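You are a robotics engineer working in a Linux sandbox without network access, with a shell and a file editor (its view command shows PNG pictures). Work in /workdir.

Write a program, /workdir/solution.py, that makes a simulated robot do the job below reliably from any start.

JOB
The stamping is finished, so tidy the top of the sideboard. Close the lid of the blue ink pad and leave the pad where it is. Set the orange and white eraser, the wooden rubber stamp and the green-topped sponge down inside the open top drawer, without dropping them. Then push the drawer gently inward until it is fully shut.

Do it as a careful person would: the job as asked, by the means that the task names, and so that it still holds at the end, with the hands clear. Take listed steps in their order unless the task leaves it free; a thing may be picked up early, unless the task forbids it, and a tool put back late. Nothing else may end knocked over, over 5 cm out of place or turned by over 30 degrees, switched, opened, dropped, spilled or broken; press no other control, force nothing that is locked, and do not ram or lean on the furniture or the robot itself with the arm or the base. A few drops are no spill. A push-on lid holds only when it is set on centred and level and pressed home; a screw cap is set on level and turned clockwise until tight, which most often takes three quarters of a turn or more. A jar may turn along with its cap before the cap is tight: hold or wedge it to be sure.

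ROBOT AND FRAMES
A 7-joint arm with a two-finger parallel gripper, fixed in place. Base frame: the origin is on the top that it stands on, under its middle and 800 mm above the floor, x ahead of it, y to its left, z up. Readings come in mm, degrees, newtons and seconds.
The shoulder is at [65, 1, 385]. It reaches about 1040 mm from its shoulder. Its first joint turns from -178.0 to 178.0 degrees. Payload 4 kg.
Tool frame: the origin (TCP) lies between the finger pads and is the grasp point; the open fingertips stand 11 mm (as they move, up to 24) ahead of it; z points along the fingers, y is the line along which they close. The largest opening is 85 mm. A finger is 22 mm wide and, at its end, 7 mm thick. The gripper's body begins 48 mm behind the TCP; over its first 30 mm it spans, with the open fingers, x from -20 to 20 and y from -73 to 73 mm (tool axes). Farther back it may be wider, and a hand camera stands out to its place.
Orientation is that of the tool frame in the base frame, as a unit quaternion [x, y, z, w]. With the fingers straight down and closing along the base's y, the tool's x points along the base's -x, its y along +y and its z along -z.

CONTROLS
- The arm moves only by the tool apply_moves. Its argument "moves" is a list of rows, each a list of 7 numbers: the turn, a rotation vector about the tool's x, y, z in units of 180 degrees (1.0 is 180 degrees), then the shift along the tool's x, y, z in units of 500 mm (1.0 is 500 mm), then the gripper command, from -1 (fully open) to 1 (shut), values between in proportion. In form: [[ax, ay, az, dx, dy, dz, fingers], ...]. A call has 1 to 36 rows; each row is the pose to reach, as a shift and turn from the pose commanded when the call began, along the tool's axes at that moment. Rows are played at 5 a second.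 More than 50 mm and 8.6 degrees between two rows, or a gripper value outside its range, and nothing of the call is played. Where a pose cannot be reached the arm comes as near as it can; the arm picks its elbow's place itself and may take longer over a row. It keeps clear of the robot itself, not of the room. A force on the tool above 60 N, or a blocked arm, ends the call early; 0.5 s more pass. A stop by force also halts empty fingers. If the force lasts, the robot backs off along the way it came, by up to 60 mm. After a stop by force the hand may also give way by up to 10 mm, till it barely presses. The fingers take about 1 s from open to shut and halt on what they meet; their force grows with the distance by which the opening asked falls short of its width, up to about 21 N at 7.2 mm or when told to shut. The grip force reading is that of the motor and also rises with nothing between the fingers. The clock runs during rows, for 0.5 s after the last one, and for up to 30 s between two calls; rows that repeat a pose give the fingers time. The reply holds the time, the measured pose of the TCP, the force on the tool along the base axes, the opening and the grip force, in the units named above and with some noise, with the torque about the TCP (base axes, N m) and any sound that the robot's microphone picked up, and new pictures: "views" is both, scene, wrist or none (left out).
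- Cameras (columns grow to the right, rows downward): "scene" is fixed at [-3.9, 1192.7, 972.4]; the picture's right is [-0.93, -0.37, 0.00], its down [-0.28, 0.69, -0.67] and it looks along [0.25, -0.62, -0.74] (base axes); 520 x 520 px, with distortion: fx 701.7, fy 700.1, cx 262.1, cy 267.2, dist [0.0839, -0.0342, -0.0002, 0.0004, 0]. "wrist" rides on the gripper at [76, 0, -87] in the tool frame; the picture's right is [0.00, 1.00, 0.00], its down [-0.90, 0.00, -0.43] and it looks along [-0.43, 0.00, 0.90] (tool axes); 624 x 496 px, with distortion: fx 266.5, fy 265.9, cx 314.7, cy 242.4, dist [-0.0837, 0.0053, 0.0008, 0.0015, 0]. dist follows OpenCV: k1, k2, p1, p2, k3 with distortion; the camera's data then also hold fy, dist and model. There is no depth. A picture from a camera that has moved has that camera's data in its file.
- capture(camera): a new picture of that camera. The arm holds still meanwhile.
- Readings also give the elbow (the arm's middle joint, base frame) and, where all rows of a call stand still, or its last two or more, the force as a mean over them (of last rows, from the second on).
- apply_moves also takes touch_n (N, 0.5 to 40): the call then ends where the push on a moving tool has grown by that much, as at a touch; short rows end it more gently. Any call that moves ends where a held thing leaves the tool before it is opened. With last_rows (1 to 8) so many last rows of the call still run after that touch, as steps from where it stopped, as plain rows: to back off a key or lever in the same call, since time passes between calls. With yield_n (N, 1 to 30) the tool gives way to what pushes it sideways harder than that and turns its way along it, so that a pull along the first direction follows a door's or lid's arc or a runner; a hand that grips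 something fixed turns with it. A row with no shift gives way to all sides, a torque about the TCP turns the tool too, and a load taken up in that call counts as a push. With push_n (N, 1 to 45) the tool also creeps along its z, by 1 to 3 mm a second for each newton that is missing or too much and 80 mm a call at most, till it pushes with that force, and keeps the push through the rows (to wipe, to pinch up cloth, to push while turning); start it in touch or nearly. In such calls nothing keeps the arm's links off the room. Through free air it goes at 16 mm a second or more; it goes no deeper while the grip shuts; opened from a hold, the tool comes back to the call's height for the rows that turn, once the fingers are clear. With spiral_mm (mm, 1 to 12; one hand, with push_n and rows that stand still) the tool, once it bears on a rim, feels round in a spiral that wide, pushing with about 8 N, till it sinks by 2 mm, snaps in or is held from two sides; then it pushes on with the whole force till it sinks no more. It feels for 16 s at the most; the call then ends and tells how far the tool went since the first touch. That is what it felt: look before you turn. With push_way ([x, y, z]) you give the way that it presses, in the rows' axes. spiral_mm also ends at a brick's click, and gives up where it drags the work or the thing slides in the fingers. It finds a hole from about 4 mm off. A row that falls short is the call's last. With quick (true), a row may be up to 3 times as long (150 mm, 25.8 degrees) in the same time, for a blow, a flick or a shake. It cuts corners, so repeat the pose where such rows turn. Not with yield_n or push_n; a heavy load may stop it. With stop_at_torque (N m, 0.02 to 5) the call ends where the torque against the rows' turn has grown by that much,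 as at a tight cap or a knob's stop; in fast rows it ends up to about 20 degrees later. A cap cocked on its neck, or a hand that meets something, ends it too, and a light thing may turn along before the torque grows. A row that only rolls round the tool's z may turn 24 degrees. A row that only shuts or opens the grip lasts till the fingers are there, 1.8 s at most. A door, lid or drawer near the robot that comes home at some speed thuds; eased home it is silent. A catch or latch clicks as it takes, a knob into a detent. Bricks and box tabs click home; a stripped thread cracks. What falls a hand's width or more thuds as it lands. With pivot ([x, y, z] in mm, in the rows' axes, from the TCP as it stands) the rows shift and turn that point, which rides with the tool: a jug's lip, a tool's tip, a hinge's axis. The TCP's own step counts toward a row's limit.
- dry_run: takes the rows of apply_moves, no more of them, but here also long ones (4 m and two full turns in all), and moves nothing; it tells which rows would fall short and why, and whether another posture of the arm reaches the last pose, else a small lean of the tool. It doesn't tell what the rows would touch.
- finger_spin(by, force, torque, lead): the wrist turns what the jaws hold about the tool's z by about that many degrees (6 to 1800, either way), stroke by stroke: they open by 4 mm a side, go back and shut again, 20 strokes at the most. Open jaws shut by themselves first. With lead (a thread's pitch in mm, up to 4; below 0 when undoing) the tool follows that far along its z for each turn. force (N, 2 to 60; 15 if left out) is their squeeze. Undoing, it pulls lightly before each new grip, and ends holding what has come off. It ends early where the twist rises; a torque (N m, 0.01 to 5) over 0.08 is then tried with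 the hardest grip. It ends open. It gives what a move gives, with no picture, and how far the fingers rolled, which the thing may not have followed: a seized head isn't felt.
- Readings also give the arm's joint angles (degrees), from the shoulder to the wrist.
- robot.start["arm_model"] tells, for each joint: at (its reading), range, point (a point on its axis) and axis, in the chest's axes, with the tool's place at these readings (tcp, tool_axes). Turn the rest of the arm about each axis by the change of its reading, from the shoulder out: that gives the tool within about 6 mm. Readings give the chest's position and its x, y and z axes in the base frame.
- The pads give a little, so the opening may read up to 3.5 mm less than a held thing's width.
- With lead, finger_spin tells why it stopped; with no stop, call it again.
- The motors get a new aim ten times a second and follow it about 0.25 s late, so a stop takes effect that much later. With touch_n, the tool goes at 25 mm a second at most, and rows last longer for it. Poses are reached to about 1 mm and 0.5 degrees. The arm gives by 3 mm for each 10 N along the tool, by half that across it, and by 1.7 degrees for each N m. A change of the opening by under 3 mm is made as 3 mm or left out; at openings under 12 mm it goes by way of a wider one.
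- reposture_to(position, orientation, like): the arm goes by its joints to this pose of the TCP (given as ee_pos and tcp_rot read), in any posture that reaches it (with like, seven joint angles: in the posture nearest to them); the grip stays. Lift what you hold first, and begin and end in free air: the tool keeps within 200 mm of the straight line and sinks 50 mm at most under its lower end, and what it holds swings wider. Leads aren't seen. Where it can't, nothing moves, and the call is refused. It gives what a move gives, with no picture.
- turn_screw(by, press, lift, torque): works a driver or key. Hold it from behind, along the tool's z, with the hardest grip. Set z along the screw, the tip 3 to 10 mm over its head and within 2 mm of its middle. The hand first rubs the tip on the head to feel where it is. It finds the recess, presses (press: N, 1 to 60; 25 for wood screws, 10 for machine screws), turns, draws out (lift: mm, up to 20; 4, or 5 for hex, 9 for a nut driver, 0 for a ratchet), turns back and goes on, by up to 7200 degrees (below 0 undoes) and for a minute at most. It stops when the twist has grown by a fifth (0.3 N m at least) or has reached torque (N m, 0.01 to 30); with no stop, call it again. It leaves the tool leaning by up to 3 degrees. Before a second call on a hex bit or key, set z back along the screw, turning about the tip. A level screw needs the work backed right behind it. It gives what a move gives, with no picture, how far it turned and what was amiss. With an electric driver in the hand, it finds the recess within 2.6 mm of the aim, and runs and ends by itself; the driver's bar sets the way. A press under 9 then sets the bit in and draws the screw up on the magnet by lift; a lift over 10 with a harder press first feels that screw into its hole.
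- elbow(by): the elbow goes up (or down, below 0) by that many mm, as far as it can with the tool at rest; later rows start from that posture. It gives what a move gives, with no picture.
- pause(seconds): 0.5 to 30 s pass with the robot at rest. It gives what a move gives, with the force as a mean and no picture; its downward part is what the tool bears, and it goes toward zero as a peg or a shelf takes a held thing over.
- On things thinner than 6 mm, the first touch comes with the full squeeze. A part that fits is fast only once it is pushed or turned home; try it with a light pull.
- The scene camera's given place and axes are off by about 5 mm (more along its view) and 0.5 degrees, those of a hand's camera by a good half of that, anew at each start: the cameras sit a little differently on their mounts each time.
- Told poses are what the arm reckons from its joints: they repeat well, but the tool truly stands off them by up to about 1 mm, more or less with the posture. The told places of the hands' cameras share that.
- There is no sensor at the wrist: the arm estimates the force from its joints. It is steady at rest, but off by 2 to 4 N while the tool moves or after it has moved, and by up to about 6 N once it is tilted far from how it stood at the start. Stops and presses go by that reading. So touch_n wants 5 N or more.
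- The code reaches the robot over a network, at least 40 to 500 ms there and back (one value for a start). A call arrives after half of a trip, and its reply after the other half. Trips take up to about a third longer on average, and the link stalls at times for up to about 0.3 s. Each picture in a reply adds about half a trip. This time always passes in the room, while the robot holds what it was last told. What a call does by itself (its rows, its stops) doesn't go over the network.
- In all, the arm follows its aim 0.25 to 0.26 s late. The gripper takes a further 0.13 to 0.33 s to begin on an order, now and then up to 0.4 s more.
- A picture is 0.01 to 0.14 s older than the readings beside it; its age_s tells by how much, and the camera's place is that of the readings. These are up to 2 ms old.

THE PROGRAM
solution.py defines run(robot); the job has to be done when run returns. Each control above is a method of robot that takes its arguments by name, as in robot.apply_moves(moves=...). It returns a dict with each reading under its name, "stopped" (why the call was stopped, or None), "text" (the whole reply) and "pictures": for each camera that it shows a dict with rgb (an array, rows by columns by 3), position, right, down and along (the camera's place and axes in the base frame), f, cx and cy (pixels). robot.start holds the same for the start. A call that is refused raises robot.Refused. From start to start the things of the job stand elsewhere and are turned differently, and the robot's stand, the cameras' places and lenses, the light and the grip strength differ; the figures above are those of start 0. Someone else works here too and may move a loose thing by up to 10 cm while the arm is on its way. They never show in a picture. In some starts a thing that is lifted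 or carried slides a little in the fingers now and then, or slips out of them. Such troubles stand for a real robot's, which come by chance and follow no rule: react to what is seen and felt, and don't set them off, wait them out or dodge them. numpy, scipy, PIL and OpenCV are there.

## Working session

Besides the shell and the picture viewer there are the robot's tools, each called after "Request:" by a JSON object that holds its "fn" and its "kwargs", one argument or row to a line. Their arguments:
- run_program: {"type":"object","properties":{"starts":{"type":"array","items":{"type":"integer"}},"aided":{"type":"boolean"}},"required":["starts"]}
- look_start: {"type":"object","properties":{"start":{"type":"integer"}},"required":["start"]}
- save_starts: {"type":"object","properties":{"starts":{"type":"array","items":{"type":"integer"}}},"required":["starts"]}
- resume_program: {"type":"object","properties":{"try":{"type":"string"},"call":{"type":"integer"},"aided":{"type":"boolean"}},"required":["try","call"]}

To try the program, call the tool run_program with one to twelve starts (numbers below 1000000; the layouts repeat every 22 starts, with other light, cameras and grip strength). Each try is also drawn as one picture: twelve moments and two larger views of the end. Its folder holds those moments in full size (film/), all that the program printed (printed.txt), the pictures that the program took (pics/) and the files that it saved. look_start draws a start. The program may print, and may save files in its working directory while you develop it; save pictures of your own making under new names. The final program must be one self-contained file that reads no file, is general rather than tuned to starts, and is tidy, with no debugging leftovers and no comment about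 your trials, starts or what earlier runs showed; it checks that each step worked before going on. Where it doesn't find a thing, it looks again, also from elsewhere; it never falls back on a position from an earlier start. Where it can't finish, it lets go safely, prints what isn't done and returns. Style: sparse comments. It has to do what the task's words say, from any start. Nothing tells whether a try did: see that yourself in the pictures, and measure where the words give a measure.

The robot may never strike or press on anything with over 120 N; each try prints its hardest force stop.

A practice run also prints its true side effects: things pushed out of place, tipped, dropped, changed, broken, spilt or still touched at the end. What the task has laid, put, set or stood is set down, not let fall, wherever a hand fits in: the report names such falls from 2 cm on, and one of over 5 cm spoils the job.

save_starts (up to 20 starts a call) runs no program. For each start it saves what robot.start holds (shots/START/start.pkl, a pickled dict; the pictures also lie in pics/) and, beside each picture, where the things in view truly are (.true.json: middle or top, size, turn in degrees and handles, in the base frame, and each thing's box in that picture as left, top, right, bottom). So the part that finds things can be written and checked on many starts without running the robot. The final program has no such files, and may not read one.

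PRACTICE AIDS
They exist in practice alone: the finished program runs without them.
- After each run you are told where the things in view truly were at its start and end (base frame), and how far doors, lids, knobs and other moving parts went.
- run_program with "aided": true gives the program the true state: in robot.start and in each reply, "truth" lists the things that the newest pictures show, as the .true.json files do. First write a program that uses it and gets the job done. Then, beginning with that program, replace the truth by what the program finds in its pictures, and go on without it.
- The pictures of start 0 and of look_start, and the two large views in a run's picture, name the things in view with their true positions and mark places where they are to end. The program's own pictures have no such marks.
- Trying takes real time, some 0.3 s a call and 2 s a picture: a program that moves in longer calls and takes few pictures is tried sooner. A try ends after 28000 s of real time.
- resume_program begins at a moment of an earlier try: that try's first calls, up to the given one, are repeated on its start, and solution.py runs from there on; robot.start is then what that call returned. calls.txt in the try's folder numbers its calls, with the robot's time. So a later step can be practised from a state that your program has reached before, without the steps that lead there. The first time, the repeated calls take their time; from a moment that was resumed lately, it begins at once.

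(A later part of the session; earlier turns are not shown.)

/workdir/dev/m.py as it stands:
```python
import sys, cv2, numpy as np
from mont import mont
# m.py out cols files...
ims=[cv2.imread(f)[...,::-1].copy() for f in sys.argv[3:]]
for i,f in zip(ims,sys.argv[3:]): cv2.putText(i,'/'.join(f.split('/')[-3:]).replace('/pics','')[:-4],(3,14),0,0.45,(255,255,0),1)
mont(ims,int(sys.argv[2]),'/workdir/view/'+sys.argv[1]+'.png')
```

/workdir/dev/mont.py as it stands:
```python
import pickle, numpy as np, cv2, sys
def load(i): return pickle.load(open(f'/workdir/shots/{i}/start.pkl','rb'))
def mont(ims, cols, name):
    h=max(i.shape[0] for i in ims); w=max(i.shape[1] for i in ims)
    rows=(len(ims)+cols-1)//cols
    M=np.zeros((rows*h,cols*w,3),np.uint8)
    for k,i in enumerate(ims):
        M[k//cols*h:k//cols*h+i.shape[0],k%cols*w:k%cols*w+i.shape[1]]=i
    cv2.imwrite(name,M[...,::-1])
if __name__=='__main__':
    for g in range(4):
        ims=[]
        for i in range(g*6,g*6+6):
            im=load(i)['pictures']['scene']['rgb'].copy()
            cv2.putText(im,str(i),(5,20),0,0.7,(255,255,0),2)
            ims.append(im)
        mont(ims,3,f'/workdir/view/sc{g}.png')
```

Request:
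{"fn": "run_program", "kwargs": {
  "starts": [224,225,226,227,229,230,231,232,233,235,240,241]
}}

```text
start 224: the program ran to its end; ended at 279 s after 137 calls; force stops 0; side effects: none; picture: runs/035_start224/film.png
truly, at the start (base frame, mm): ink pad lid middle [533.0, -144.0, 40.0], turned to 110.2 degrees (shut 0.0, open 180.0); eraser middle [334.0, 19.0, 6.0], turned -122.0 degrees; top sideboard drawer inside top [500.0, 147.0, -224.0], turned 180.0 degrees; rubber stamp middle [649.0, -55.0, 39.0], turned -139.0 degrees; sponge middle [425.0, 48.0, 16.0]; top sideboard drawer middle [500.0, 205.0, -170.0], slid to 220.0 (shut 0.0, open 308.0); ink pad middle [533.0, -90.0, 6.0], turned 90.0 degrees; letter scale tare button middle [755.0, 76.0, 19.0], slid to -0.0 (shut 0.0, open 2.0); tumbler middle [443.0, -200.0, 46.0], turned 180.0 degrees; mug middle [303.0, -190.0, 48.0], turned 150.0 degrees
truly, at the end (base frame, mm): ink pad lid middle [533.0, -90.0, 13.0], turned to -0.0 degrees (shut 0.0, open 180.0); top sideboard drawer middle [500.0, -15.0, -170.0], slid to -0.0 (shut 0.0, open 308.0); letter scale tare button middle [755.0, 76.0, 19.0], slid to -0.0 (shut 0.0, open 2.0); ink pad middle [533.0, -90.0, 6.0], turned 90.0 degrees; letter scale middle [810.0, -10.0, 9.0], turned 180.0 degrees; tumbler middle [443.0, -200.0, 46.0], turned 180.0 degrees; mug middle [303.0, -190.0, 48.0], turned 150.0 degrees
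truly, parts that move: ink pad lid turns from 0 (shut) to 180 (open) degrees: 110.2 at the start, -0 to 110.2 on the way, -0 at the end; top sideboard drawer slides from 0 (shut) to 308 (open) mm: 220 at the start, -0 to 220 on the way, -0 at the end; letter scale tare button slides from 0 (shut) to 2 (open) mm: -0 at the start, -0 to -0 on the way, -0 at the end; middle sideboard drawer slides from 0 (shut) to 308 (open) mm: 0 at the start, 0 to 0 on the way, 0 at the end; left sideboard door turns from 0 (shut) to 108 (open) degrees: 0 at the start, 0 to 0 on the way, 0 at the end
survey [500. 128.] 359.5 210 3 2 [0.2 1.8 4.8]
pad 110 0.85; pad 111 0.87; lid True -0.6 thud
pad -10 0.97; eraser q 0.93 0.92 [0.5 0. ] p 0.0 sk 0 w 22 
eraser grip 22.1 28.7
down [  6. 122.] -93 -0.7 22.1 28.2
eraser in drawer [  5. 130.] 0.78
stamp q 0.84 0.84 [0.5 0.2] p 0.0 sk 0 w 32 
stamp grip 29.6 28.7
down [-48. 125.] -66 0.4 29.6 28.8
stamp in drawer [-47. 128.] 0.5
sponge q 0.95 0.96 [ 0. -1.] p 0.0 sk 0 w 60 
sponge grip 46.0 8.2
down [75. 81.] 48 4.5 46.0 7.1
sponge in drawer [73. 81.] 0.77
drawer True -10.3 click [-0.3  0.4  0.2]
elbow 192

start 225: the program ran to its end; ended at 299 s after 147 calls; force stops 0; side effects: none; picture: runs/035_start225/film.png
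truly, at the start (base frame, mm): ink pad lid middle [489.0, 402.0, 40.0], turned to 110.2 degrees (shut 0.0, open 180.0); eraser middle [190.0, 353.0, 6.0], turned 34.0 degrees; top sideboard drawer inside top [249.0, 529.0, -224.0], turned -135.0 degrees; rubber stamp middle [320.0, 374.0, 39.0], turned 16.0 degrees; sponge middle [313.0, 513.0, 16.0]; top sideboard drawer middle [209.0, 569.0, -170.0], slid to 220.0 (shut 0.0, open 308.0)
truly, at the end (base frame, mm): ink pad lid middle [451.0, 440.0, 13.0], turned to -0.0 degrees (shut 0.0, open 180.0); top sideboard drawer middle [364.0, 414.0, -170.0], slid to -0.0 (shut 0.0, open 308.0); ink pad middle [451.0, 440.0, 6.0], turned 135.0 degrees; letter scale tare button middle [480.0, 658.0, 19.0], slid to -0.0 (shut 0.0, open 2.0); tumbler middle [465.0, 298.0, 46.0], turned -135.0 degrees; mug middle [360.0, 207.0, 48.0], turned -165.0 degrees; letter scale middle [580.0, 636.0, 9.0], turned -135.0 degrees
truly, parts that move: ink pad lid turns from 0 (shut) to 180 (open) degrees: 110.2 at the start, -0 to 110.2 on the way, -0 at the end; top sideboard drawer slides from 0 (shut) to 308 (open) mm: 220 at the start, -0 to 220 on the way, -0 at the end; letter scale tare button slides from 0 (shut) to 2 (open) mm: -0 at the start, -0 to -0 on the way, -0 at the end; middle sideboard drawer slides from 0 (shut) to 308 (open) mm: 0 at the start, 0 to 0 on the way, 0 at the end; left sideboard door turns from 0 (shut) to 108 (open) degrees: 0 at the start, 0 to 0 on the way, 0 at the end
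survey [263. 514.] 45.1 209 3 2 [2.4 0.8 2. ]
pad 110 0.83; pad 110 0.85; lid True -0.4 thud
pad -13 0.96; eraser q 0.93 0.93 [-0.8  0. ] p -12.0 sk 0 w 22 
eraser grip 21.8 28.9
down [ -3. 132.] -90 -1.0 21.8 28.6
eraser in drawer [ -4. 140.] 0.84
stamp q 0.94 0.94 [-0.2  0. ] p 0.0 sk 0 w 32 
stamp grip 31.1 28.9
down [-60. 124.] -93 0.1 31.1 28.4
stamp in drawer [-61. 126.] 0.63
sponge q 0.88 0.90 [0. 1.] p 0.0 sk 0 w 60 
sponge grip 45.5 8.4
down [63. 73.] 54 1.4 45.9 8.6
sponge in drawer [64. 75.] 0.77
drawer True -10.4 click [-1.3 -0.3  0.2]
elbow 184

start 226: the program ran to its end; ended at 526 s after 382 calls; force stops 0; side effects: none; picture: runs/035_start226/film.png
truly, at the start (base frame, mm): ink pad lid middle [552.0, 339.0, 40.0], turned to 110.2 degrees (shut 0.0, open 180.0); eraser middle [273.0, 465.0, 6.0], turned 134.0 degrees; top sideboard drawer inside top [249.0, 529.0, -224.0], turned -135.0 degrees; rubber stamp middle [591.0, 429.0, 39.0], turned -42.0 degrees; sponge middle [382.0, 498.0, 16.0]; top sideboard drawer middle [209.0, 569.0, -170.0], slid to 220.0 (shut 0.0, open 308.0); mug middle [423.0, 144.0, 48.0], turned -165.0 degrees; tumbler middle [528.0, 235.0, 46.0], turned -135.0 degrees; ink pad middle [514.0, 377.0, 6.0], turned 135.0 degrees
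truly, at the end (base frame, mm): ink pad lid middle [515.0, 377.0, 13.0], turned to -0.0 degrees (shut 0.0, open 180.0); top sideboard drawer middle [364.0, 414.0, -170.0], slid to -0.0 (shut 0.0, open 308.0); letter scale tare button middle [480.0, 658.0, 19.0], slid to -0.0 (shut 0.0, open 2.0); ink pad middle [515.0, 377.0, 6.0], turned 135.0 degrees; letter scale middle [580.0, 636.0, 9.0], turned -135.0 degrees
truly, parts that move: ink pad lid turns from 0 (shut) to 180 (open) degrees: 110.2 at the start, -0 to 110.2 on the way, -0 at the end; top sideboard drawer slides from 0 (shut) to 308 (open) mm: 220 at the start, -0 to 220 on the way, -0 at the end; letter scale tare button slides from 0 (shut) to 2 (open) mm: -0 at the start, -0 to -0 on the way, -0 at the end; middle sideboard drawer slides from 0 (shut) to 308 (open) mm: 0 at the start, 0 to 0 on the way, 0 at the end; left sideboard door turns from 0 (shut) to 108 (open) degrees: 0 at the start, 0 to 0 on the way, 0 at the end
survey [263. 512.] 45.0 209 3 2 [-2.4 -4.1 -4.1]
pad 109 0.84; pad 106 0.88; lid True -1.0 thud
pad -8 0.96; eraser q 0.90 0.88 [0.  0.5] p -12.0 sk 0 w 22 
eraser grip 22.0 35.4
down [  0. 131.] -90 -0.6 22.0 36.0
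eraser in drawer [ -4. 135.] 0.72
stamp q 0.85 0.82 [0. 0.] p 0.0 sk 0 w 32 
stamp grip 31.2 36.5
down [-60. 124.] -93 0.2 31.2 36.1
stamp in drawer [-62. 123.] 0.68
sponge q 0.97 0.96 [0.8 0. ] p 0.0 sk 0 w 60 
sponge grip 45.2 8.0
down [66. 73.] 54 1.9 45.2 8.1
sponge in drawer [68. 75.] 0.77
drawer True -9.9 click [-2.6 -0.5 -0.4]
elbow 64

start 227: the program ran to its end; ended at 12327 s after 10233 calls; force stops 0; side effects: sponge on the floor; sponge was dropped, not set down; picture: runs/035_start227/film.png
truly, at the start (base frame, mm): ink pad lid middle [578.0, 375.0, 40.0], turned to 110.2 degrees (shut 0.0, open 180.0); eraser middle [247.0, 300.0, 6.0], turned 79.0 degrees; top sideboard drawer inside top [285.0, 493.0, -224.0], turned -135.0 degrees; rubber stamp middle [397.0, 541.0, 39.0], turned 179.0 degrees; sponge middle [420.0, 353.0, 16.0]; top sideboard drawer middle [244.0, 534.0, -170.0], slid to 220.0 (shut 0.0, open 308.0)
truly, at the end (base frame, mm): ink pad lid middle [578.0, 375.0, 40.0], turned to 110.2 degrees (shut 0.0, open 180.0); eraser middle [247.0, 300.0, 6.0], turned 79.0 degrees; top sideboard drawer inside top [285.0, 493.0, -224.0], turned -135.0 degrees; rubber stamp middle [397.0, 541.0, 39.0], turned 179.0 degrees; sponge middle [48.0, 312.0, -784.0]; top sideboard drawer middle [244.0, 534.0, -170.0], slid to 220.0 (shut 0.0, open 308.0); mug middle [448.0, 179.0, 48.0], turned -165.0 degrees
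truly, parts that move: ink pad lid turns from 0 (shut) to 180 (open) degrees: 110.2 at the start, 110.2 to 110.2 on the way, 110.2 at the end; top sideboard drawer slides from 0 (shut) to 308 (open) mm: 220 at the start, 220 to 220 on the way, 220 at the end; letter scale tare button slides from 0 (shut) to 2 (open) mm: -0 at the start, -0 to -0 on the way, -0 at the end; middle sideboard drawer slides from 0 (shut) to 308 (open) mm: 0 at the start, 0 to 0 on the way, 0 at the end
found [469. 502. 230.  30.  10.   0.] 85.3
SETBACK stow sponge the sponge was not found [470. 502. 230.  30.  10.  -0.] 85.3
SETBACK stow sponge the sponge was not found [470. 502. 230.  30.  10.   0.] 85.3
SETBACK stow sponge the sponge was not found [470. 502. 230.  30.  10.   0.] 85.3
eraser not there
SETBACK stow eraser there is no room to take the eraser [186. 325. 300.  52.  -0.  -0.] 85.3
SETBACK stow eraser there is no room to take the eraser [185. 325. 301.  52.  -0.  -0.] 85.3
SETBACK stow eraser there is no room to take the eraser [186. 326. 300.  52.  -0.   0.] 85.3
SETBACK stow eraser there is no room to take the eraser [185. 325. 300.  52.  -0.  -0.] 85.3
SETBACK stow eraser there is no room to take the eraser [184. 325. 300.  52.   0.   0.] 85.3
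SETBACK stow eraser there is no room to take the eraser [185. 326. 300.  52.  -0.  -0.] 85.3
SETBACK stow eraser there is no room to take the eraser [185. 326. 300.  52.  -0.   0.] 85.3
stamp not there
stamp not there
stamp not there
stamp not there
stamp not there
stamp not there
SETBACK stow stamp the stamp could not be approached [406. 567. 151.  72.   0.   0.] 85.3
stamp not there
stamp not there
stamp not there
stamp not there
stamp not there
stamp not there
SETBACK stow stamp the stamp could not be approached [400. 543. 151.  44.   0.   0.] 85.3
stamp not there
stamp not there
stamp not there
stamp not there
stamp not there
stamp not there
SETBACK stow stamp the stamp could not be approached [278. 306. 150.  -0.  12.   0.] 85.3
stamp not there
stamp not there
stamp not there
stamp not there
stamp not there
stamp not there
SETBACK stow stamp the stamp could not be approached [396. 544. 150.  60.  -0.   0.] 85.3
stamp not there
stamp not there
stamp not there
stamp not there
stamp not there
stamp not there
SETBACK stow stamp the stamp could not be approached [275. 306. 150.   2.  22.   0.] 85.3
stamp not there
stamp not there
stamp not there
stamp not there
stamp not there
stamp not there
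SETBACK stow stamp the stamp could not be approached [399. 540. 150.  46.  -0.  -0.] 85.3
stamp not there
stamp not there
SETBACK stow stamp the stamp was not found [ 51. 287. 130.  78. -32.  -0.] 85.3
elbow 87
Not done: closing the lid (the ink pad has moved).
Not done: putting the eraser away (there is no room to take the eraser).
Not done: putting the stamp away (the stamp was not found).
Not done: putting the sponge away (the sponge was not found).
Not done: shutting the drawer (things are left on the top).

start 229: the program ran to its end; ended at 315 s after 174 calls; force stops 0; side effects: none; picture: runs/035_start229/film.png
truly, at the start (base frame, mm): ink pad lid middle [454.0, 250.0, 40.0], turned to 110.2 degrees (shut 0.0, open 180.0); eraser middle [146.0, 247.0, 6.0], turned -96.0 degrees; top sideboard drawer inside top [285.0, 493.0, -224.0], turned -135.0 degrees; rubber stamp middle [388.0, 436.0, 39.0], turned -114.0 degrees; sponge middle [284.0, 195.0, 16.0]; top sideboard drawer middle [244.0, 534.0, -170.0], slid to 220.0 (shut 0.0, open 308.0); mug middle [324.0, 55.0, 48.0], turned -165.0 degrees; tumbler middle [430.0, 147.0, 46.0], turned -135.0 degrees; ink pad middle [416.0, 288.0, 6.0], turned 135.0 degrees
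truly, at the end (base frame, mm): ink pad lid middle [416.0, 288.0, 13.0], turned to -0.0 degrees (shut 0.0, open 180.0); top sideboard drawer middle [400.0, 378.0, -170.0], slid to -0.0 (shut 0.0, open 308.0); letter scale tare button middle [516.0, 623.0, 19.0], slid to -0.0 (shut 0.0, open 2.0); ink pad middle [416.0, 288.0, 6.0], turned 135.0 degrees; letter scale middle [615.0, 601.0, 9.0], turned -135.0 degrees; tumbler middle [430.0, 147.0, 46.0], turned -135.0 degrees
truly, parts that move: ink pad lid turns from 0 (shut) to 180 (open) degrees: 110.2 at the start, -0 to 110.2 on the way, -0 at the end; top sideboard drawer slides from 0 (shut) to 308 (open) mm: 220 at the start, -0 to 220 on the way, -0 at the end; letter scale tare button slides from 0 (shut) to 2 (open) mm: -0 at the start, -0 to -0 on the way, -0 at the end; right sideboard door turns from 0 (shut) to 108 (open) degrees: 0 at the start, 0 to 0 on the way, 0 at the end; middle sideboard drawer slides from 0 (shut) to 308 (open) mm: 0 at the start, 0 to 0 on the way, 0 at the end
survey [301. 479.] 45.1 210 3 2 [0.4 1.2 3.4]
pad 110 0.89; pad 110 0.86; lid True -0.4 thud
pad 2 0.93; eraser q 0.92 0.89 [-0.5 -0.2] p -12.0 sk 0 w 22 
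eraser grip 22.1 22.1
down [  3. 132.] -90 -0.3 22.1 21.9
eraser in drawer [  6. 137.] 0.8
stamp q 0.87 0.86 [0. 0.] p 0.0 sk 0 w 32 
stamp grip 30.7 21.8
down [-48. 122.] -66 0.2 30.7 21.8
stamp in drawer [-46. 124.] 0.67
sponge q 0.95 0.95 [ 0.5 -0.5] p 0.0 sk 0 w 60 
sponge grip 46.1 8.1
down [78. 81.] 48 4.2 45.4 7.9
sponge in drawer [78. 79.] 0.77
drawer True -8.8 click [-1.8  0.  -0.8]
elbow 48

start 230: the program ran to its end; ended at 317 s after 139 calls; force stops 0; side effects: none; picture: runs/035_start230/film.png
truly, at the start (base frame, mm): ink pad lid middle [575.0, 371.0, 40.0], turned to 110.2 degrees (shut 0.0, open 180.0); eraser middle [299.0, 145.0, 6.0], turned 148.0 degrees; top sideboard drawer inside top [285.0, 493.0, -224.0], turned -135.0 degrees; rubber stamp middle [446.0, 490.0, 39.0], turned -166.0 degrees; sponge middle [320.0, 343.0, 16.0]; top sideboard drawer middle [244.0, 534.0, -170.0], slid to 220.0 (shut 0.0, open 308.0)
truly, at the end (base frame, mm): ink pad lid middle [537.0, 410.0, 13.0], turned to -0.0 degrees (shut 0.0, open 180.0); top sideboard drawer middle [399.0, 378.0, -170.0], slid to -0.0 (shut 0.0, open 308.0); letter scale tare button middle [515.0, 623.0, 19.0], slid to -0.0 (shut 0.0, open 2.0); ink pad middle [537.0, 410.0, 6.0], turned 135.0 degrees; letter scale middle [615.0, 601.0, 9.0], turned -135.0 degrees; tumbler middle [551.0, 268.0, 46.0], turned -135.0 degrees; mug middle [445.0, 176.0, 48.0], turned -165.0 degrees
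truly, parts that move: ink pad lid turns from 0 (shut) to 180 (open) degrees: 110.2 at the start, -0 to 110.2 on the way, -0 at the end; top sideboard drawer slides from 0 (shut) to 308 (open) mm: 220 at the start, -0 to 220 on the way, -0 at the end; letter scale tare button slides from 0 (shut) to 2 (open) mm: -0 at the start, -0 to -0 on the way, -0 at the end; middle sideboard drawer slides from 0 (shut) to 308 (open) mm: 0 at the start, 0 to 0 on the way, 0 at the end; left sideboard door turns from 0 (shut) to 108 (open) degrees: 0 at the start, 0 to 0 on the way, 0 at the end
survey [298. 476.] 44.7 210 3 2 [ 3.9  1.6 -0.5]
pad 110 0.88; pad 111 0.88; lid True -0.0 thud
pad -1 0.93; eraser q 0.92 0.92 [-0.5  0.2] p -12.0 sk 0 w 22 
eraser grip 22.1 37.3
down [  6. 132.] -96 0.3 22.1 37.8
eraser in drawer [  9. 135.] 0.75
stamp q 0.88 0.86 [ 0.5 -1. ] p 0.0 sk 0 w 32 
stamp grip 31.2 37.9
down [-45. 125.] -93 -0.0 31.2 37.8
stamp in drawer [-47. 122.] 0.64
sponge q 0.96 0.96 [ 0. -1.] p 0.0 sk 0 w 60 
sponge grip 45.1 8.1
down [81. 89.] 39 4.0 44.8 7.9
sponge in drawer [81. 90.] 0.79
drawer True -8.9 click [-0.8  1.7  3.2]
elbow 190

start 231: the program ran to its end; ended at 337 s after 184 calls; force stops 0; side effects: none; picture: runs/035_start231/film.png
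truly, at the start (base frame, mm): ink pad lid middle [583.0, 308.0, 40.0], turned to 110.2 degrees (shut 0.0, open 180.0); eraser middle [259.0, 235.0, 6.0], turned 168.0 degrees; top sideboard drawer inside top [285.0, 493.0, -224.0], turned -135.0 degrees; rubber stamp middle [480.0, 505.0, 39.0], turned -32.0 degrees; sponge middle [369.0, 436.0, 16.0]; top sideboard drawer middle [244.0, 534.0, -170.0], slid to 220.0 (shut 0.0, open 308.0)
truly, at the end (base frame, mm): ink pad lid middle [546.0, 346.0, 13.0], turned to -0.0 degrees (shut 0.0, open 180.0); top sideboard drawer middle [400.0, 378.0, -170.0], slid to -0.0 (shut 0.0, open 308.0); letter scale tare button middle [516.0, 623.0, 19.0], slid to -0.0 (shut 0.0, open 2.0); ink pad middle [546.0, 346.0, 6.0], turned 135.0 degrees; letter scale middle [615.0, 601.0, 9.0], turned -135.0 degrees
truly, parts that move: ink pad lid turns from 0 (shut) to 180 (open) degrees: 110.2 at the start, -0 to 110.2 on the way, -0 at the end; top sideboard drawer slides from 0 (shut) to 308 (open) mm: 220 at the start, -0 to 220 on the way, -0 at the end; letter scale tare button slides from 0 (shut) to 2 (open) mm: -0 at the start, -0 to -0 on the way, -0 at the end; middle sideboard drawer slides from 0 (shut) to 308 (open) mm: 0 at the start, 0 to 0 on the way, 0 at the end; left sideboard door turns from 0 (shut) to 108 (open) degrees: 0 at the start, 0 to 0 on the way, 0 at the end
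survey [299. 478.] 44.6 210 3 2 [ 3.1 -1.   4.6]
pad 110 0.84; pad 108 0.9; lid True -0.5 
pad -4 0.95; eraser q 0.95 0.93 [ 0.5 -0.5] p -12.0 sk 0 w 22 
eraser doubted
eraser q 0.94 0.92 [-0.2 -0.2] p -12.0 sk 0 w 22 
eraser grip 22.1 27.1
down [  0. 132.] -96 0.1 22.1 26.5
eraser in drawer [  0. 139.] 0.8
stamp q 0.86 0.84 [0.2 0. ] p 0.0 sk 0 w 32 
stamp grip 31.2 27.1
down [-57. 124.] -96 -0.1 31.2 27.1
stamp in drawer [-59. 126.] 0.6
sponge q 0.96 0.95 [1. 0.] p 0.0 sk 0 w 60 
sponge grip 45.1 8.0
down [63. 76.] 54 4.4 45.1 7.5
sponge in drawer [61. 76.] 0.77
drawer True -10.1 click [ 1.4 -1.7 -0.7]
elbow 126

start 232: the program ran to its end; ended at 313 s after 129 calls; force stops 0; side effects: none; picture: runs/035_start232/film.png
truly, at the start (base frame, mm): ink pad lid middle [477.0, -144.0, 40.0], turned to 110.2 degrees (shut 0.0, open 180.0); eraser middle [273.0, -7.0, 6.0], turned -3.0 degrees; top sideboard drawer inside top [550.0, 147.0, -224.0], turned 180.0 degrees; rubber stamp middle [681.0, -121.0, 39.0], turned 97.0 degrees; sponge middle [548.0, 25.0, 16.0]; top sideboard drawer middle [550.0, 205.0, -170.0], slid to 220.0 (shut 0.0, open 308.0); letter scale tare button middle [805.0, 76.0, 19.0], slid to -0.0 (shut 0.0, open 2.0)
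truly, at the end (base frame, mm): ink pad lid middle [477.0, -90.0, 13.0], turned to -0.0 degrees (shut 0.0, open 180.0); top sideboard drawer middle [550.0, -15.0, -170.0], slid to -0.0 (shut 0.0, open 308.0); letter scale tare button middle [805.0, 76.0, 19.0], slid to -0.0 (shut 0.0, open 2.0); ink pad middle [477.0, -90.0, 6.0], turned 90.0 degrees; letter scale middle [860.0, -10.0, 9.0], turned 180.0 degrees; tumbler middle [387.0, -200.0, 46.0], turned 180.0 degrees
truly, parts that move: ink pad lid turns from 0 (shut) to 180 (open) degrees: 110.2 at the start, -0 to 110.2 on the way, -0 at the end; top sideboard drawer slides from 0 (shut) to 308 (open) mm: 220 at the start, -0 to 220 on the way, -0 at the end; letter scale tare button slides from 0 (shut) to 2 (open) mm: -0 at the start, -0 to -0 on the way, -0 at the end; middle sideboard drawer slides from 0 (shut) to 308 (open) mm: 0 at the start, 0 to 0 on the way, 0 at the end; left sideboard door turns from 0 (shut) to 108 (open) degrees: 0 at the start, 0 to 0 on the way, 0 at the end
survey [552. 125.] 360.0 210 3 2 [ 1.9  2.  -1. ]
pad 110 0.88; pad 110 0.88; lid True -0.6 thud
pad -4 0.96; eraser q 0.92 0.93 [0. 0.] p -12.0 sk 0 w 22 
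eraser grip 22.0 26.8
down [ -0. 132.] -90 -1.0 22.0 26.8
eraser in drawer [  2. 135.] 0.79
stamp q 0.86 0.80 [0. 0.] p 0.0 sk 0 w 32 
stamp grip 31.2 26.9
down [-54. 124.] -93 0.2 31.2 27.1
stamp in drawer [-54. 124.] 0.59
sponge q 0.95 0.95 [-1. -1.] p 0.0 sk 0 w 60 
sponge grip 45.2 8.2
down [75. 81.] 48 4.2 45.2 7.3
sponge in drawer [74. 79.] 0.77
drawer True -7.9 click [0.7 2.5 3.7]
elbow 191

start 233: the program ran to its end; ended at 287 s after 137 calls; force stops 0; side effects: none; picture: runs/035_start233/film.png
truly, at the start (base frame, mm): ink pad lid middle [222.0, -426.0, 40.0], turned to 110.2 degrees (shut 0.0, open 180.0); eraser middle [313.0, -156.0, 6.0], turned -58.0 degrees; top sideboard drawer inside top [458.0, -249.0, -224.0], turned 135.0 degrees; rubber stamp middle [362.0, -356.0, 39.0], turned 159.0 degrees; sponge middle [261.0, -248.0, 16.0]; top sideboard drawer middle [499.0, -208.0, -170.0], slid to 220.0 (shut 0.0, open 308.0); tumbler middle [119.0, -402.0, 46.0], turned 135.0 degrees; ink pad middle [260.0, -387.0, 6.0], turned 45.0 degrees; mug middle [27.0, -295.0, 48.0], turned 105.0 degrees
truly, at the end (base frame, mm): ink pad lid middle [260.0, -387.0, 13.0], turned to -0.0 degrees (shut 0.0, open 180.0); top sideboard drawer middle [343.0, -364.0, -170.0], slid to 0.0 (shut 0.0, open 308.0); letter scale tare button middle [588.0, -480.0, 19.0], slid to -0.0 (shut 0.0, open 2.0); ink pad middle [260.0, -387.0, 6.0], turned 45.0 degrees; letter scale middle [566.0, -580.0, 9.0], turned 135.0 degrees; tumbler middle [119.0, -402.0, 46.0], turned 135.0 degrees
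truly, parts that move: ink pad lid turns from 0 (shut) to 180 (open) degrees: 110.2 at the start, -0 to 110.2 on the way, -0 at the end; top sideboard drawer slides from 0 (shut) to 308 (open) mm: 220 at the start, -0 to 220 on the way, 0 at the end; letter scale tare button slides from 0 (shut) to 2 (open) mm: -0 at the start, -0 to -0 on the way, -0 at the end
survey [ 444. -265.] 314.5 210 3 2 [-1.2  1.1  7. ]
pad 109 0.87; pad 110 0.84; lid True -0.2 thud
pad -12 0.91; eraser q 0.92 0.91 [-0.8  0.5] p -12.0 sk 0 w 22 
eraser grip 21.8 32.9
down [  0. 132.] -90 -0.2 21.8 32.7
eraser in drawer [  3. 136.] 0.76
stamp q 0.69 0.72 [-0.2  0.5] p 0.0 sk 0 w 32 
stamp grip 31.1 32.6
down [-51. 124.] -93 -0.6 31.1 32.4
stamp in drawer [-49. 126.] 0.53
sponge q 0.97 0.97 [0. 0.] p 0.0 sk 0 w 60 
sponge grip 45.1 7.8
down [75. 81.] 48 3.9 45.1 7.0
sponge in drawer [75. 79.] 0.75
drawer True -9.6 click [0.9 2.  1. ]
elbow 201

start 235: the program ran to its end; ended at 337 s after 145 calls; force stops 0; side effects: none; picture: runs/035_start235/film.png
truly, at the start (base frame, mm): ink pad lid middle [304.0, -587.0, 40.0], turned to 110.2 degrees (shut 0.0, open 180.0); eraser middle [217.0, -184.0, 6.0], turned 54.0 degrees; top sideboard drawer inside top [493.0, -284.0, -224.0], turned 135.0 degrees; rubber stamp middle [546.0, -438.0, 39.0], turned -158.0 degrees; sponge middle [417.0, -382.0, 16.0]; top sideboard drawer middle [534.0, -244.0, -170.0], slid to 220.0 (shut 0.0, open 308.0); ink pad middle [342.0, -549.0, 6.0], turned 45.0 degrees; letter scale tare button middle [623.0, -515.0, 19.0], slid to -0.0 (shut 0.0, open 2.0); tumbler middle [201.0, -563.0, 46.0], turned 135.0 degrees; letter scale middle [601.0, -615.0, 9.0], turned 135.0 degrees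; mug middle [109.0, -457.0, 48.0], turned 105.0 degrees
truly, at the end (base frame, mm): ink pad lid middle [343.0, -549.0, 13.0], turned to -0.0 degrees (shut 0.0, open 180.0); top sideboard drawer middle [379.0, -399.0, -170.0], slid to 0.0 (shut 0.0, open 308.0); letter scale tare button middle [623.0, -515.0, 19.0], slid to -0.0 (shut 0.0, open 2.0); ink pad middle [343.0, -549.0, 6.0], turned 45.0 degrees; letter scale middle [601.0, -615.0, 9.0], turned 135.0 degrees
truly, parts that move: ink pad lid turns from 0 (shut) to 180 (open) degrees: 110.2 at the start, -0 to 110.2 on the way, -0 at the end; top sideboard drawer slides from 0 (shut) to 308 (open) mm: 220 at the start, -0 to 220 on the way, 0 at the end; letter scale tare button slides from 0 (shut) to 2 (open) mm: -0 at the start, -0 to -0 on the way, -0 at the end; left sideboard door turns from 0 (shut) to 108 (open) degrees: 0 at the start, 0 to 0 on the way, 0 at the end
survey [ 480. -300.] 315.2 210 3 2 [1.1 0.4 0.8]
pad 110 0.85; pad 108 0.92; lid True 0.0 thud
pad -5 0.95; eraser q 0.92 0.93 [-0.2  0. ] p -12.0 sk 0 w 22 
eraser grip 22.0 37.9
down [  6. 132.] -93 0.1 22.0 38.1
eraser in drawer [  4. 140.] 0.78
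stamp q 0.85 0.86 [-0.2 -0.8] p 0.0 sk 0 w 32 
stamp grip 29.6 37.7
down [-51. 124.] -66 -0.7 29.6 38.5
stamp in drawer [-50. 129.] 0.64
sponge q 0.98 0.96 [-0.5  0. ] p 0.0 sk 0 w 60 
sponge grip 44.8 8.2
down [78. 81.] 48 4.5 44.4 7.0
sponge in drawer [76. 83.] 0.78
drawer True -9.9 click [-0.1  0.8  1. ]
elbow 123

start 240: the program ran to its end; ended at 289 s after 155 calls; force stops 0; side effects: none; picture: runs/035_start240/film.png
truly, at the start (base frame, mm): ink pad lid middle [549.0, 271.0, 40.0], turned to 110.2 degrees (shut 0.0, open 180.0); eraser middle [260.0, 221.0, 6.0], turned -170.0 degrees; top sideboard drawer inside top [249.0, 458.0, -224.0], turned -135.0 degrees; rubber stamp middle [361.0, 291.0, 39.0], turned 155.0 degrees; sponge middle [356.0, 469.0, 16.0]; top sideboard drawer middle [209.0, 499.0, -170.0], slid to 220.0 (shut 0.0, open 308.0); ink pad middle [511.0, 309.0, 6.0], turned 135.0 degrees; tumbler middle [525.0, 167.0, 46.0], turned -135.0 degrees; mug middle [419.0, 77.0, 48.0], turned -165.0 degrees; letter scale tare button middle [480.0, 588.0, 19.0], slid to -0.0 (shut 0.0, open 2.0); letter scale middle [580.0, 566.0, 9.0], turned -135.0 degrees
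truly, at the end (base frame, mm): ink pad lid middle [511.0, 309.0, 13.0], turned to -0.0 degrees (shut 0.0, open 180.0); top sideboard drawer middle [364.0, 343.0, -170.0], slid to -0.0 (shut 0.0, open 308.0); letter scale tare button middle [480.0, 588.0, 19.0], slid to -0.0 (shut 0.0, open 2.0); ink pad middle [511.0, 309.0, 6.0], turned 135.0 degrees; letter scale middle [580.0, 566.0, 9.0], turned -135.0 degrees
truly, parts that move: ink pad lid turns from 0 (shut) to 180 (open) degrees: 110.2 at the start, -0 to 110.2 on the way, -0 at the end; top sideboard drawer slides from 0 (shut) to 308 (open) mm: 220 at the start, -0 to 220 on the way, -0 at the end; letter scale tare button slides from 0 (shut) to 2 (open) mm: -0 at the start, -0 to -0 on the way, -0 at the end; middle sideboard drawer slides from 0 (shut) to 308 (open) mm: 0 at the start, 0 to 0 on the way, 0 at the end; left sideboard door turns from 0 (shut) to 108 (open) degrees: 0 at the start, 0 to 0 on the way, 0 at the end
survey [264. 443.] 45.1 209 3 2 [ 3.5 -0.2  3.8]
pad 109 0.84; pad 107 0.89; lid True -1.1 thud
pad -10 0.93; eraser q 0.93 0.93 [ 0.8 -0.2] p -12.0 sk 0 w 22 
eraser grip 22.1 30.5
down [ -3. 131.] -90 -0.4 22.1 31.2
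eraser in drawer [ -2. 138.] 0.86
stamp q 0.89 0.88 [0.5 0. ] p 0.0 sk 0 w 32 
stamp grip 29.6 30.8
down [-57. 124.] -63 0.6 29.6 31.1
stamp in drawer [-56. 121.] 0.65
sponge not there
sponge q 0.96 0.94 [0.8 0.5] p 0.0 sk 0 w 60 
sponge grip 45.9 7.2
down [72. 81.] 48 4.9 45.6 6.9
sponge in drawer [69. 77.] 0.76
drawer True -9.3 click [-3.   2.  -0.8]
elbow 144

start 241: the program ran to its end; ended at 550 s after 346 calls; force stops 0; side effects: none; picture: runs/035_start241/film.png
truly, at the start (base frame, mm): ink pad lid middle [537.0, -144.0, 40.0], turned to 110.2 degrees (shut 0.0, open 180.0); eraser middle [236.0, -54.0, 6.0], turned 132.0 degrees; top sideboard drawer inside top [550.0, 147.0, -224.0], turned 180.0 degrees; rubber stamp middle [670.0, -185.0, 39.0], turned 107.0 degrees; sponge middle [381.0, -45.0, 16.0]; top sideboard drawer middle [550.0, 205.0, -170.0], slid to 220.0 (shut 0.0, open 308.0); mug middle [306.0, -190.0, 48.0], turned 150.0 degrees; tumbler middle [447.0, -200.0, 46.0], turned 180.0 degrees; ink pad middle [537.0, -90.0, 6.0], turned 90.0 degrees
truly, at the end (base frame, mm): ink pad lid middle [537.0, -90.0, 13.0], turned to -0.0 degrees (shut 0.0, open 180.0); top sideboard drawer middle [550.0, -15.0, -170.0], slid to -0.0 (shut 0.0, open 308.0); letter scale tare button middle [805.0, 76.0, 19.0], slid to -0.0 (shut 0.0, open 2.0); ink pad middle [537.0, -90.0, 6.0], turned 90.0 degrees; letter scale middle [860.0, -10.0, 9.0], turned 180.0 degrees; tumbler middle [447.0, -200.0, 46.0], turned 180.0 degrees
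truly, parts that move: ink pad lid turns from 0 (shut) to 180 (open) degrees: 110.2 at the start, -0 to 110.2 on the way, -0 at the end; top sideboard drawer slides from 0 (shut) to 308 (open) mm: 220 at the start, -0 to 220 on the way, -0 at the end; letter scale tare button slides from 0 (shut) to 2 (open) mm: -0 at the start, -0 to -0 on the way, -0 at the end; middle sideboard drawer slides from 0 (shut) to 308 (open) mm: 0 at the start, 0 to 0 on the way, 0 at the end; right sideboard door turns from 0 (shut) to 108 (open) degrees: 0 at the start, 0 to 0 on the way, 0 at the end; left sideboard door turns from 0 (shut) to 108 (open) degrees: 0 at the start, 0 to 0 on the way, 0 at the end
survey [548. 127.] -0.1 210 3 2 [ 2.9 -0.4  6.5]
pad 111 0.89; pad 111 0.87; lid True 0.1 thud
pad -4 0.93; eraser q 0.89 None p -22.0 sk 0 w 62 
eraser doubted
eraser not there
eraser tight
SETBACK stow eraser the elbow is too near the wall [ 206. -137.   79.  -69.  -12.   -0.] 51.3
eraser q 0.91 0.94 [-0.8 -0.2] p -12.0 sk -20 w 22 
SETBACK stow eraser the elbow is too near the wall [ 207. -138.   74.  -69.  -12.   -0.] 51.3
eraser q 0.94 0.95 [0.  0.5] p 12.0 sk 20 w 22 
SETBACK stow eraser the elbow is too near the wall [ 207. -137.   28. -209.   12.   -0.] 51.3
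eraser q 0.93 0.90 [ 0.5 -0.2] p -22.0 sk 40 w 22 (array([ 191., -120.,    0.]), 130, array([ 182., -103.,   29.,  -10.,  -22.,    0.]))
eraser grip 23.1 34.2
down [-280.  -70.] 20 0.4 23.1 44.0
SETBACK stow eraser the eraser does not go into the drawer as it was held [268.  58. 110.  20. -22.   0.] 37.5
eraser q 0.92 0.92 [ 1.2 -0.2] p -32.0 sk 0 w 22 
eraser grip 21.9 43.8
down [-135.   48.] 42 0.0 21.9 43.8
eraser in drawer [-146.   44.] 0.78
stamp q 0.85 0.79 [ 0.5 -0.2] p 0.0 sk 0 w 32 
stamp grip 31.2 43.7
down [-21. 127.] -90 0.6 31.2 43.8
stamp in drawer [-25. 129.] 0.64
sponge q 0.97 0.95 [1.5 0. ] p 0.0 sk 0 w 60 
sponge grip 45.3 8.2
down [78. 91.] 36 2.3 45.3 7.5
sponge in drawer [74. 94.] 0.79
drawer True -9.9 click [0.5 3.4 0.6]
elbow 70
```

```bash
cd /workdir; head -30 runs/035_start227/printed.txt | cut -c1-200; P=runs/035_start227/pics; ls $P | grep png | sort -V | head -14 | tr '\n' ' '; python3 dev/m.py a 3 $(ls $P/*.png | sort -V | head -9)
```

```text
survey [-112.  220.] 52.2 395 1 0 [ 0.9  2.5 -0.6]
pad 37 1.0; pad 59 0.97; SETBACK close_lid the ink pad has moved [412. 476. 150. 138. -30.   0.] 0.0
pad 27 0.99; pad 79 0.97; SETBACK close_lid the ink pad has moved [414. 481. 150. 137. -30.   0.] 0.0
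pad 40 0.99; pad 98 0.95; SETBACK close_lid the ink pad has moved [417. 484. 150. 135. -30.   0.] 0.0
pad 27 0.99; pad 68 0.97; SETBACK close_lid the ink pad has moved [416. 484. 150. 135. -30.   0.] 0.0
pad 37 0.99; pad 98 0.95; SETBACK close_lid the ink pad has moved [418. 484. 150. 135. -30.   0.] 0.0
pad 38 1.0; pad 99 0.95; SETBACK close_lid the ink pad has moved [418. 485. 150. 134. -30.   0.] 0.0
pad 38 0.98; pad 94 0.96; SETBACK close_lid the ink pad has moved [418. 484. 151. 134. -30.   0.] 0.0
eraser not there
SETBACK stow eraser there is no room to take the eraser [185. 326. 300.  52.   0.   0.] 85.3
SETBACK stow eraser there is no room to take the eraser [185. 325. 300.  52.   0.  -0.] 85.3
SETBACK stow eraser there is no room to take the eraser [185. 325. 300.  52.  -0.  -0.] 85.3
SETBACK stow eraser there is no room to take the eraser [185. 326. 300.  52.  -1.   0.] 85.3
SETBACK stow eraser there is no room to take the eraser [185. 325. 300.  53.  -0.   0.] 85.3
SETBACK stow eraser there is no room to take the eraser [185. 325. 300.  52.  -0.  -0.] 85.3
SETBACK stow eraser there is no room to take the eraser [184. 325. 300.  52.   0.   0.] 85.3
stamp not there
stamp not there
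stamp not there
stamp not there
stamp not there
stamp not there
SETBACK stow stamp the stamp could not be approached [400. 538. 150.  46.   0.   0.] 85.3
stamp not there
stamp not there
stamp not there
stamp not there
stamp not there
stamp not there
SETBACK stow stamp the stamp could not be approached [399. 541. 149.  81.  -0.   0.] 85.3
000_scene.png 000_wrist.png 016_wrist.png 026_wrist.png 095_wrist.png 106_wrist.png 123_wrist.png 149_wrist.png 199_wrist.png 257_wrist.png 314_wrist.png 367_wrist.png 421_wrist.png 474_wrist.png 
```

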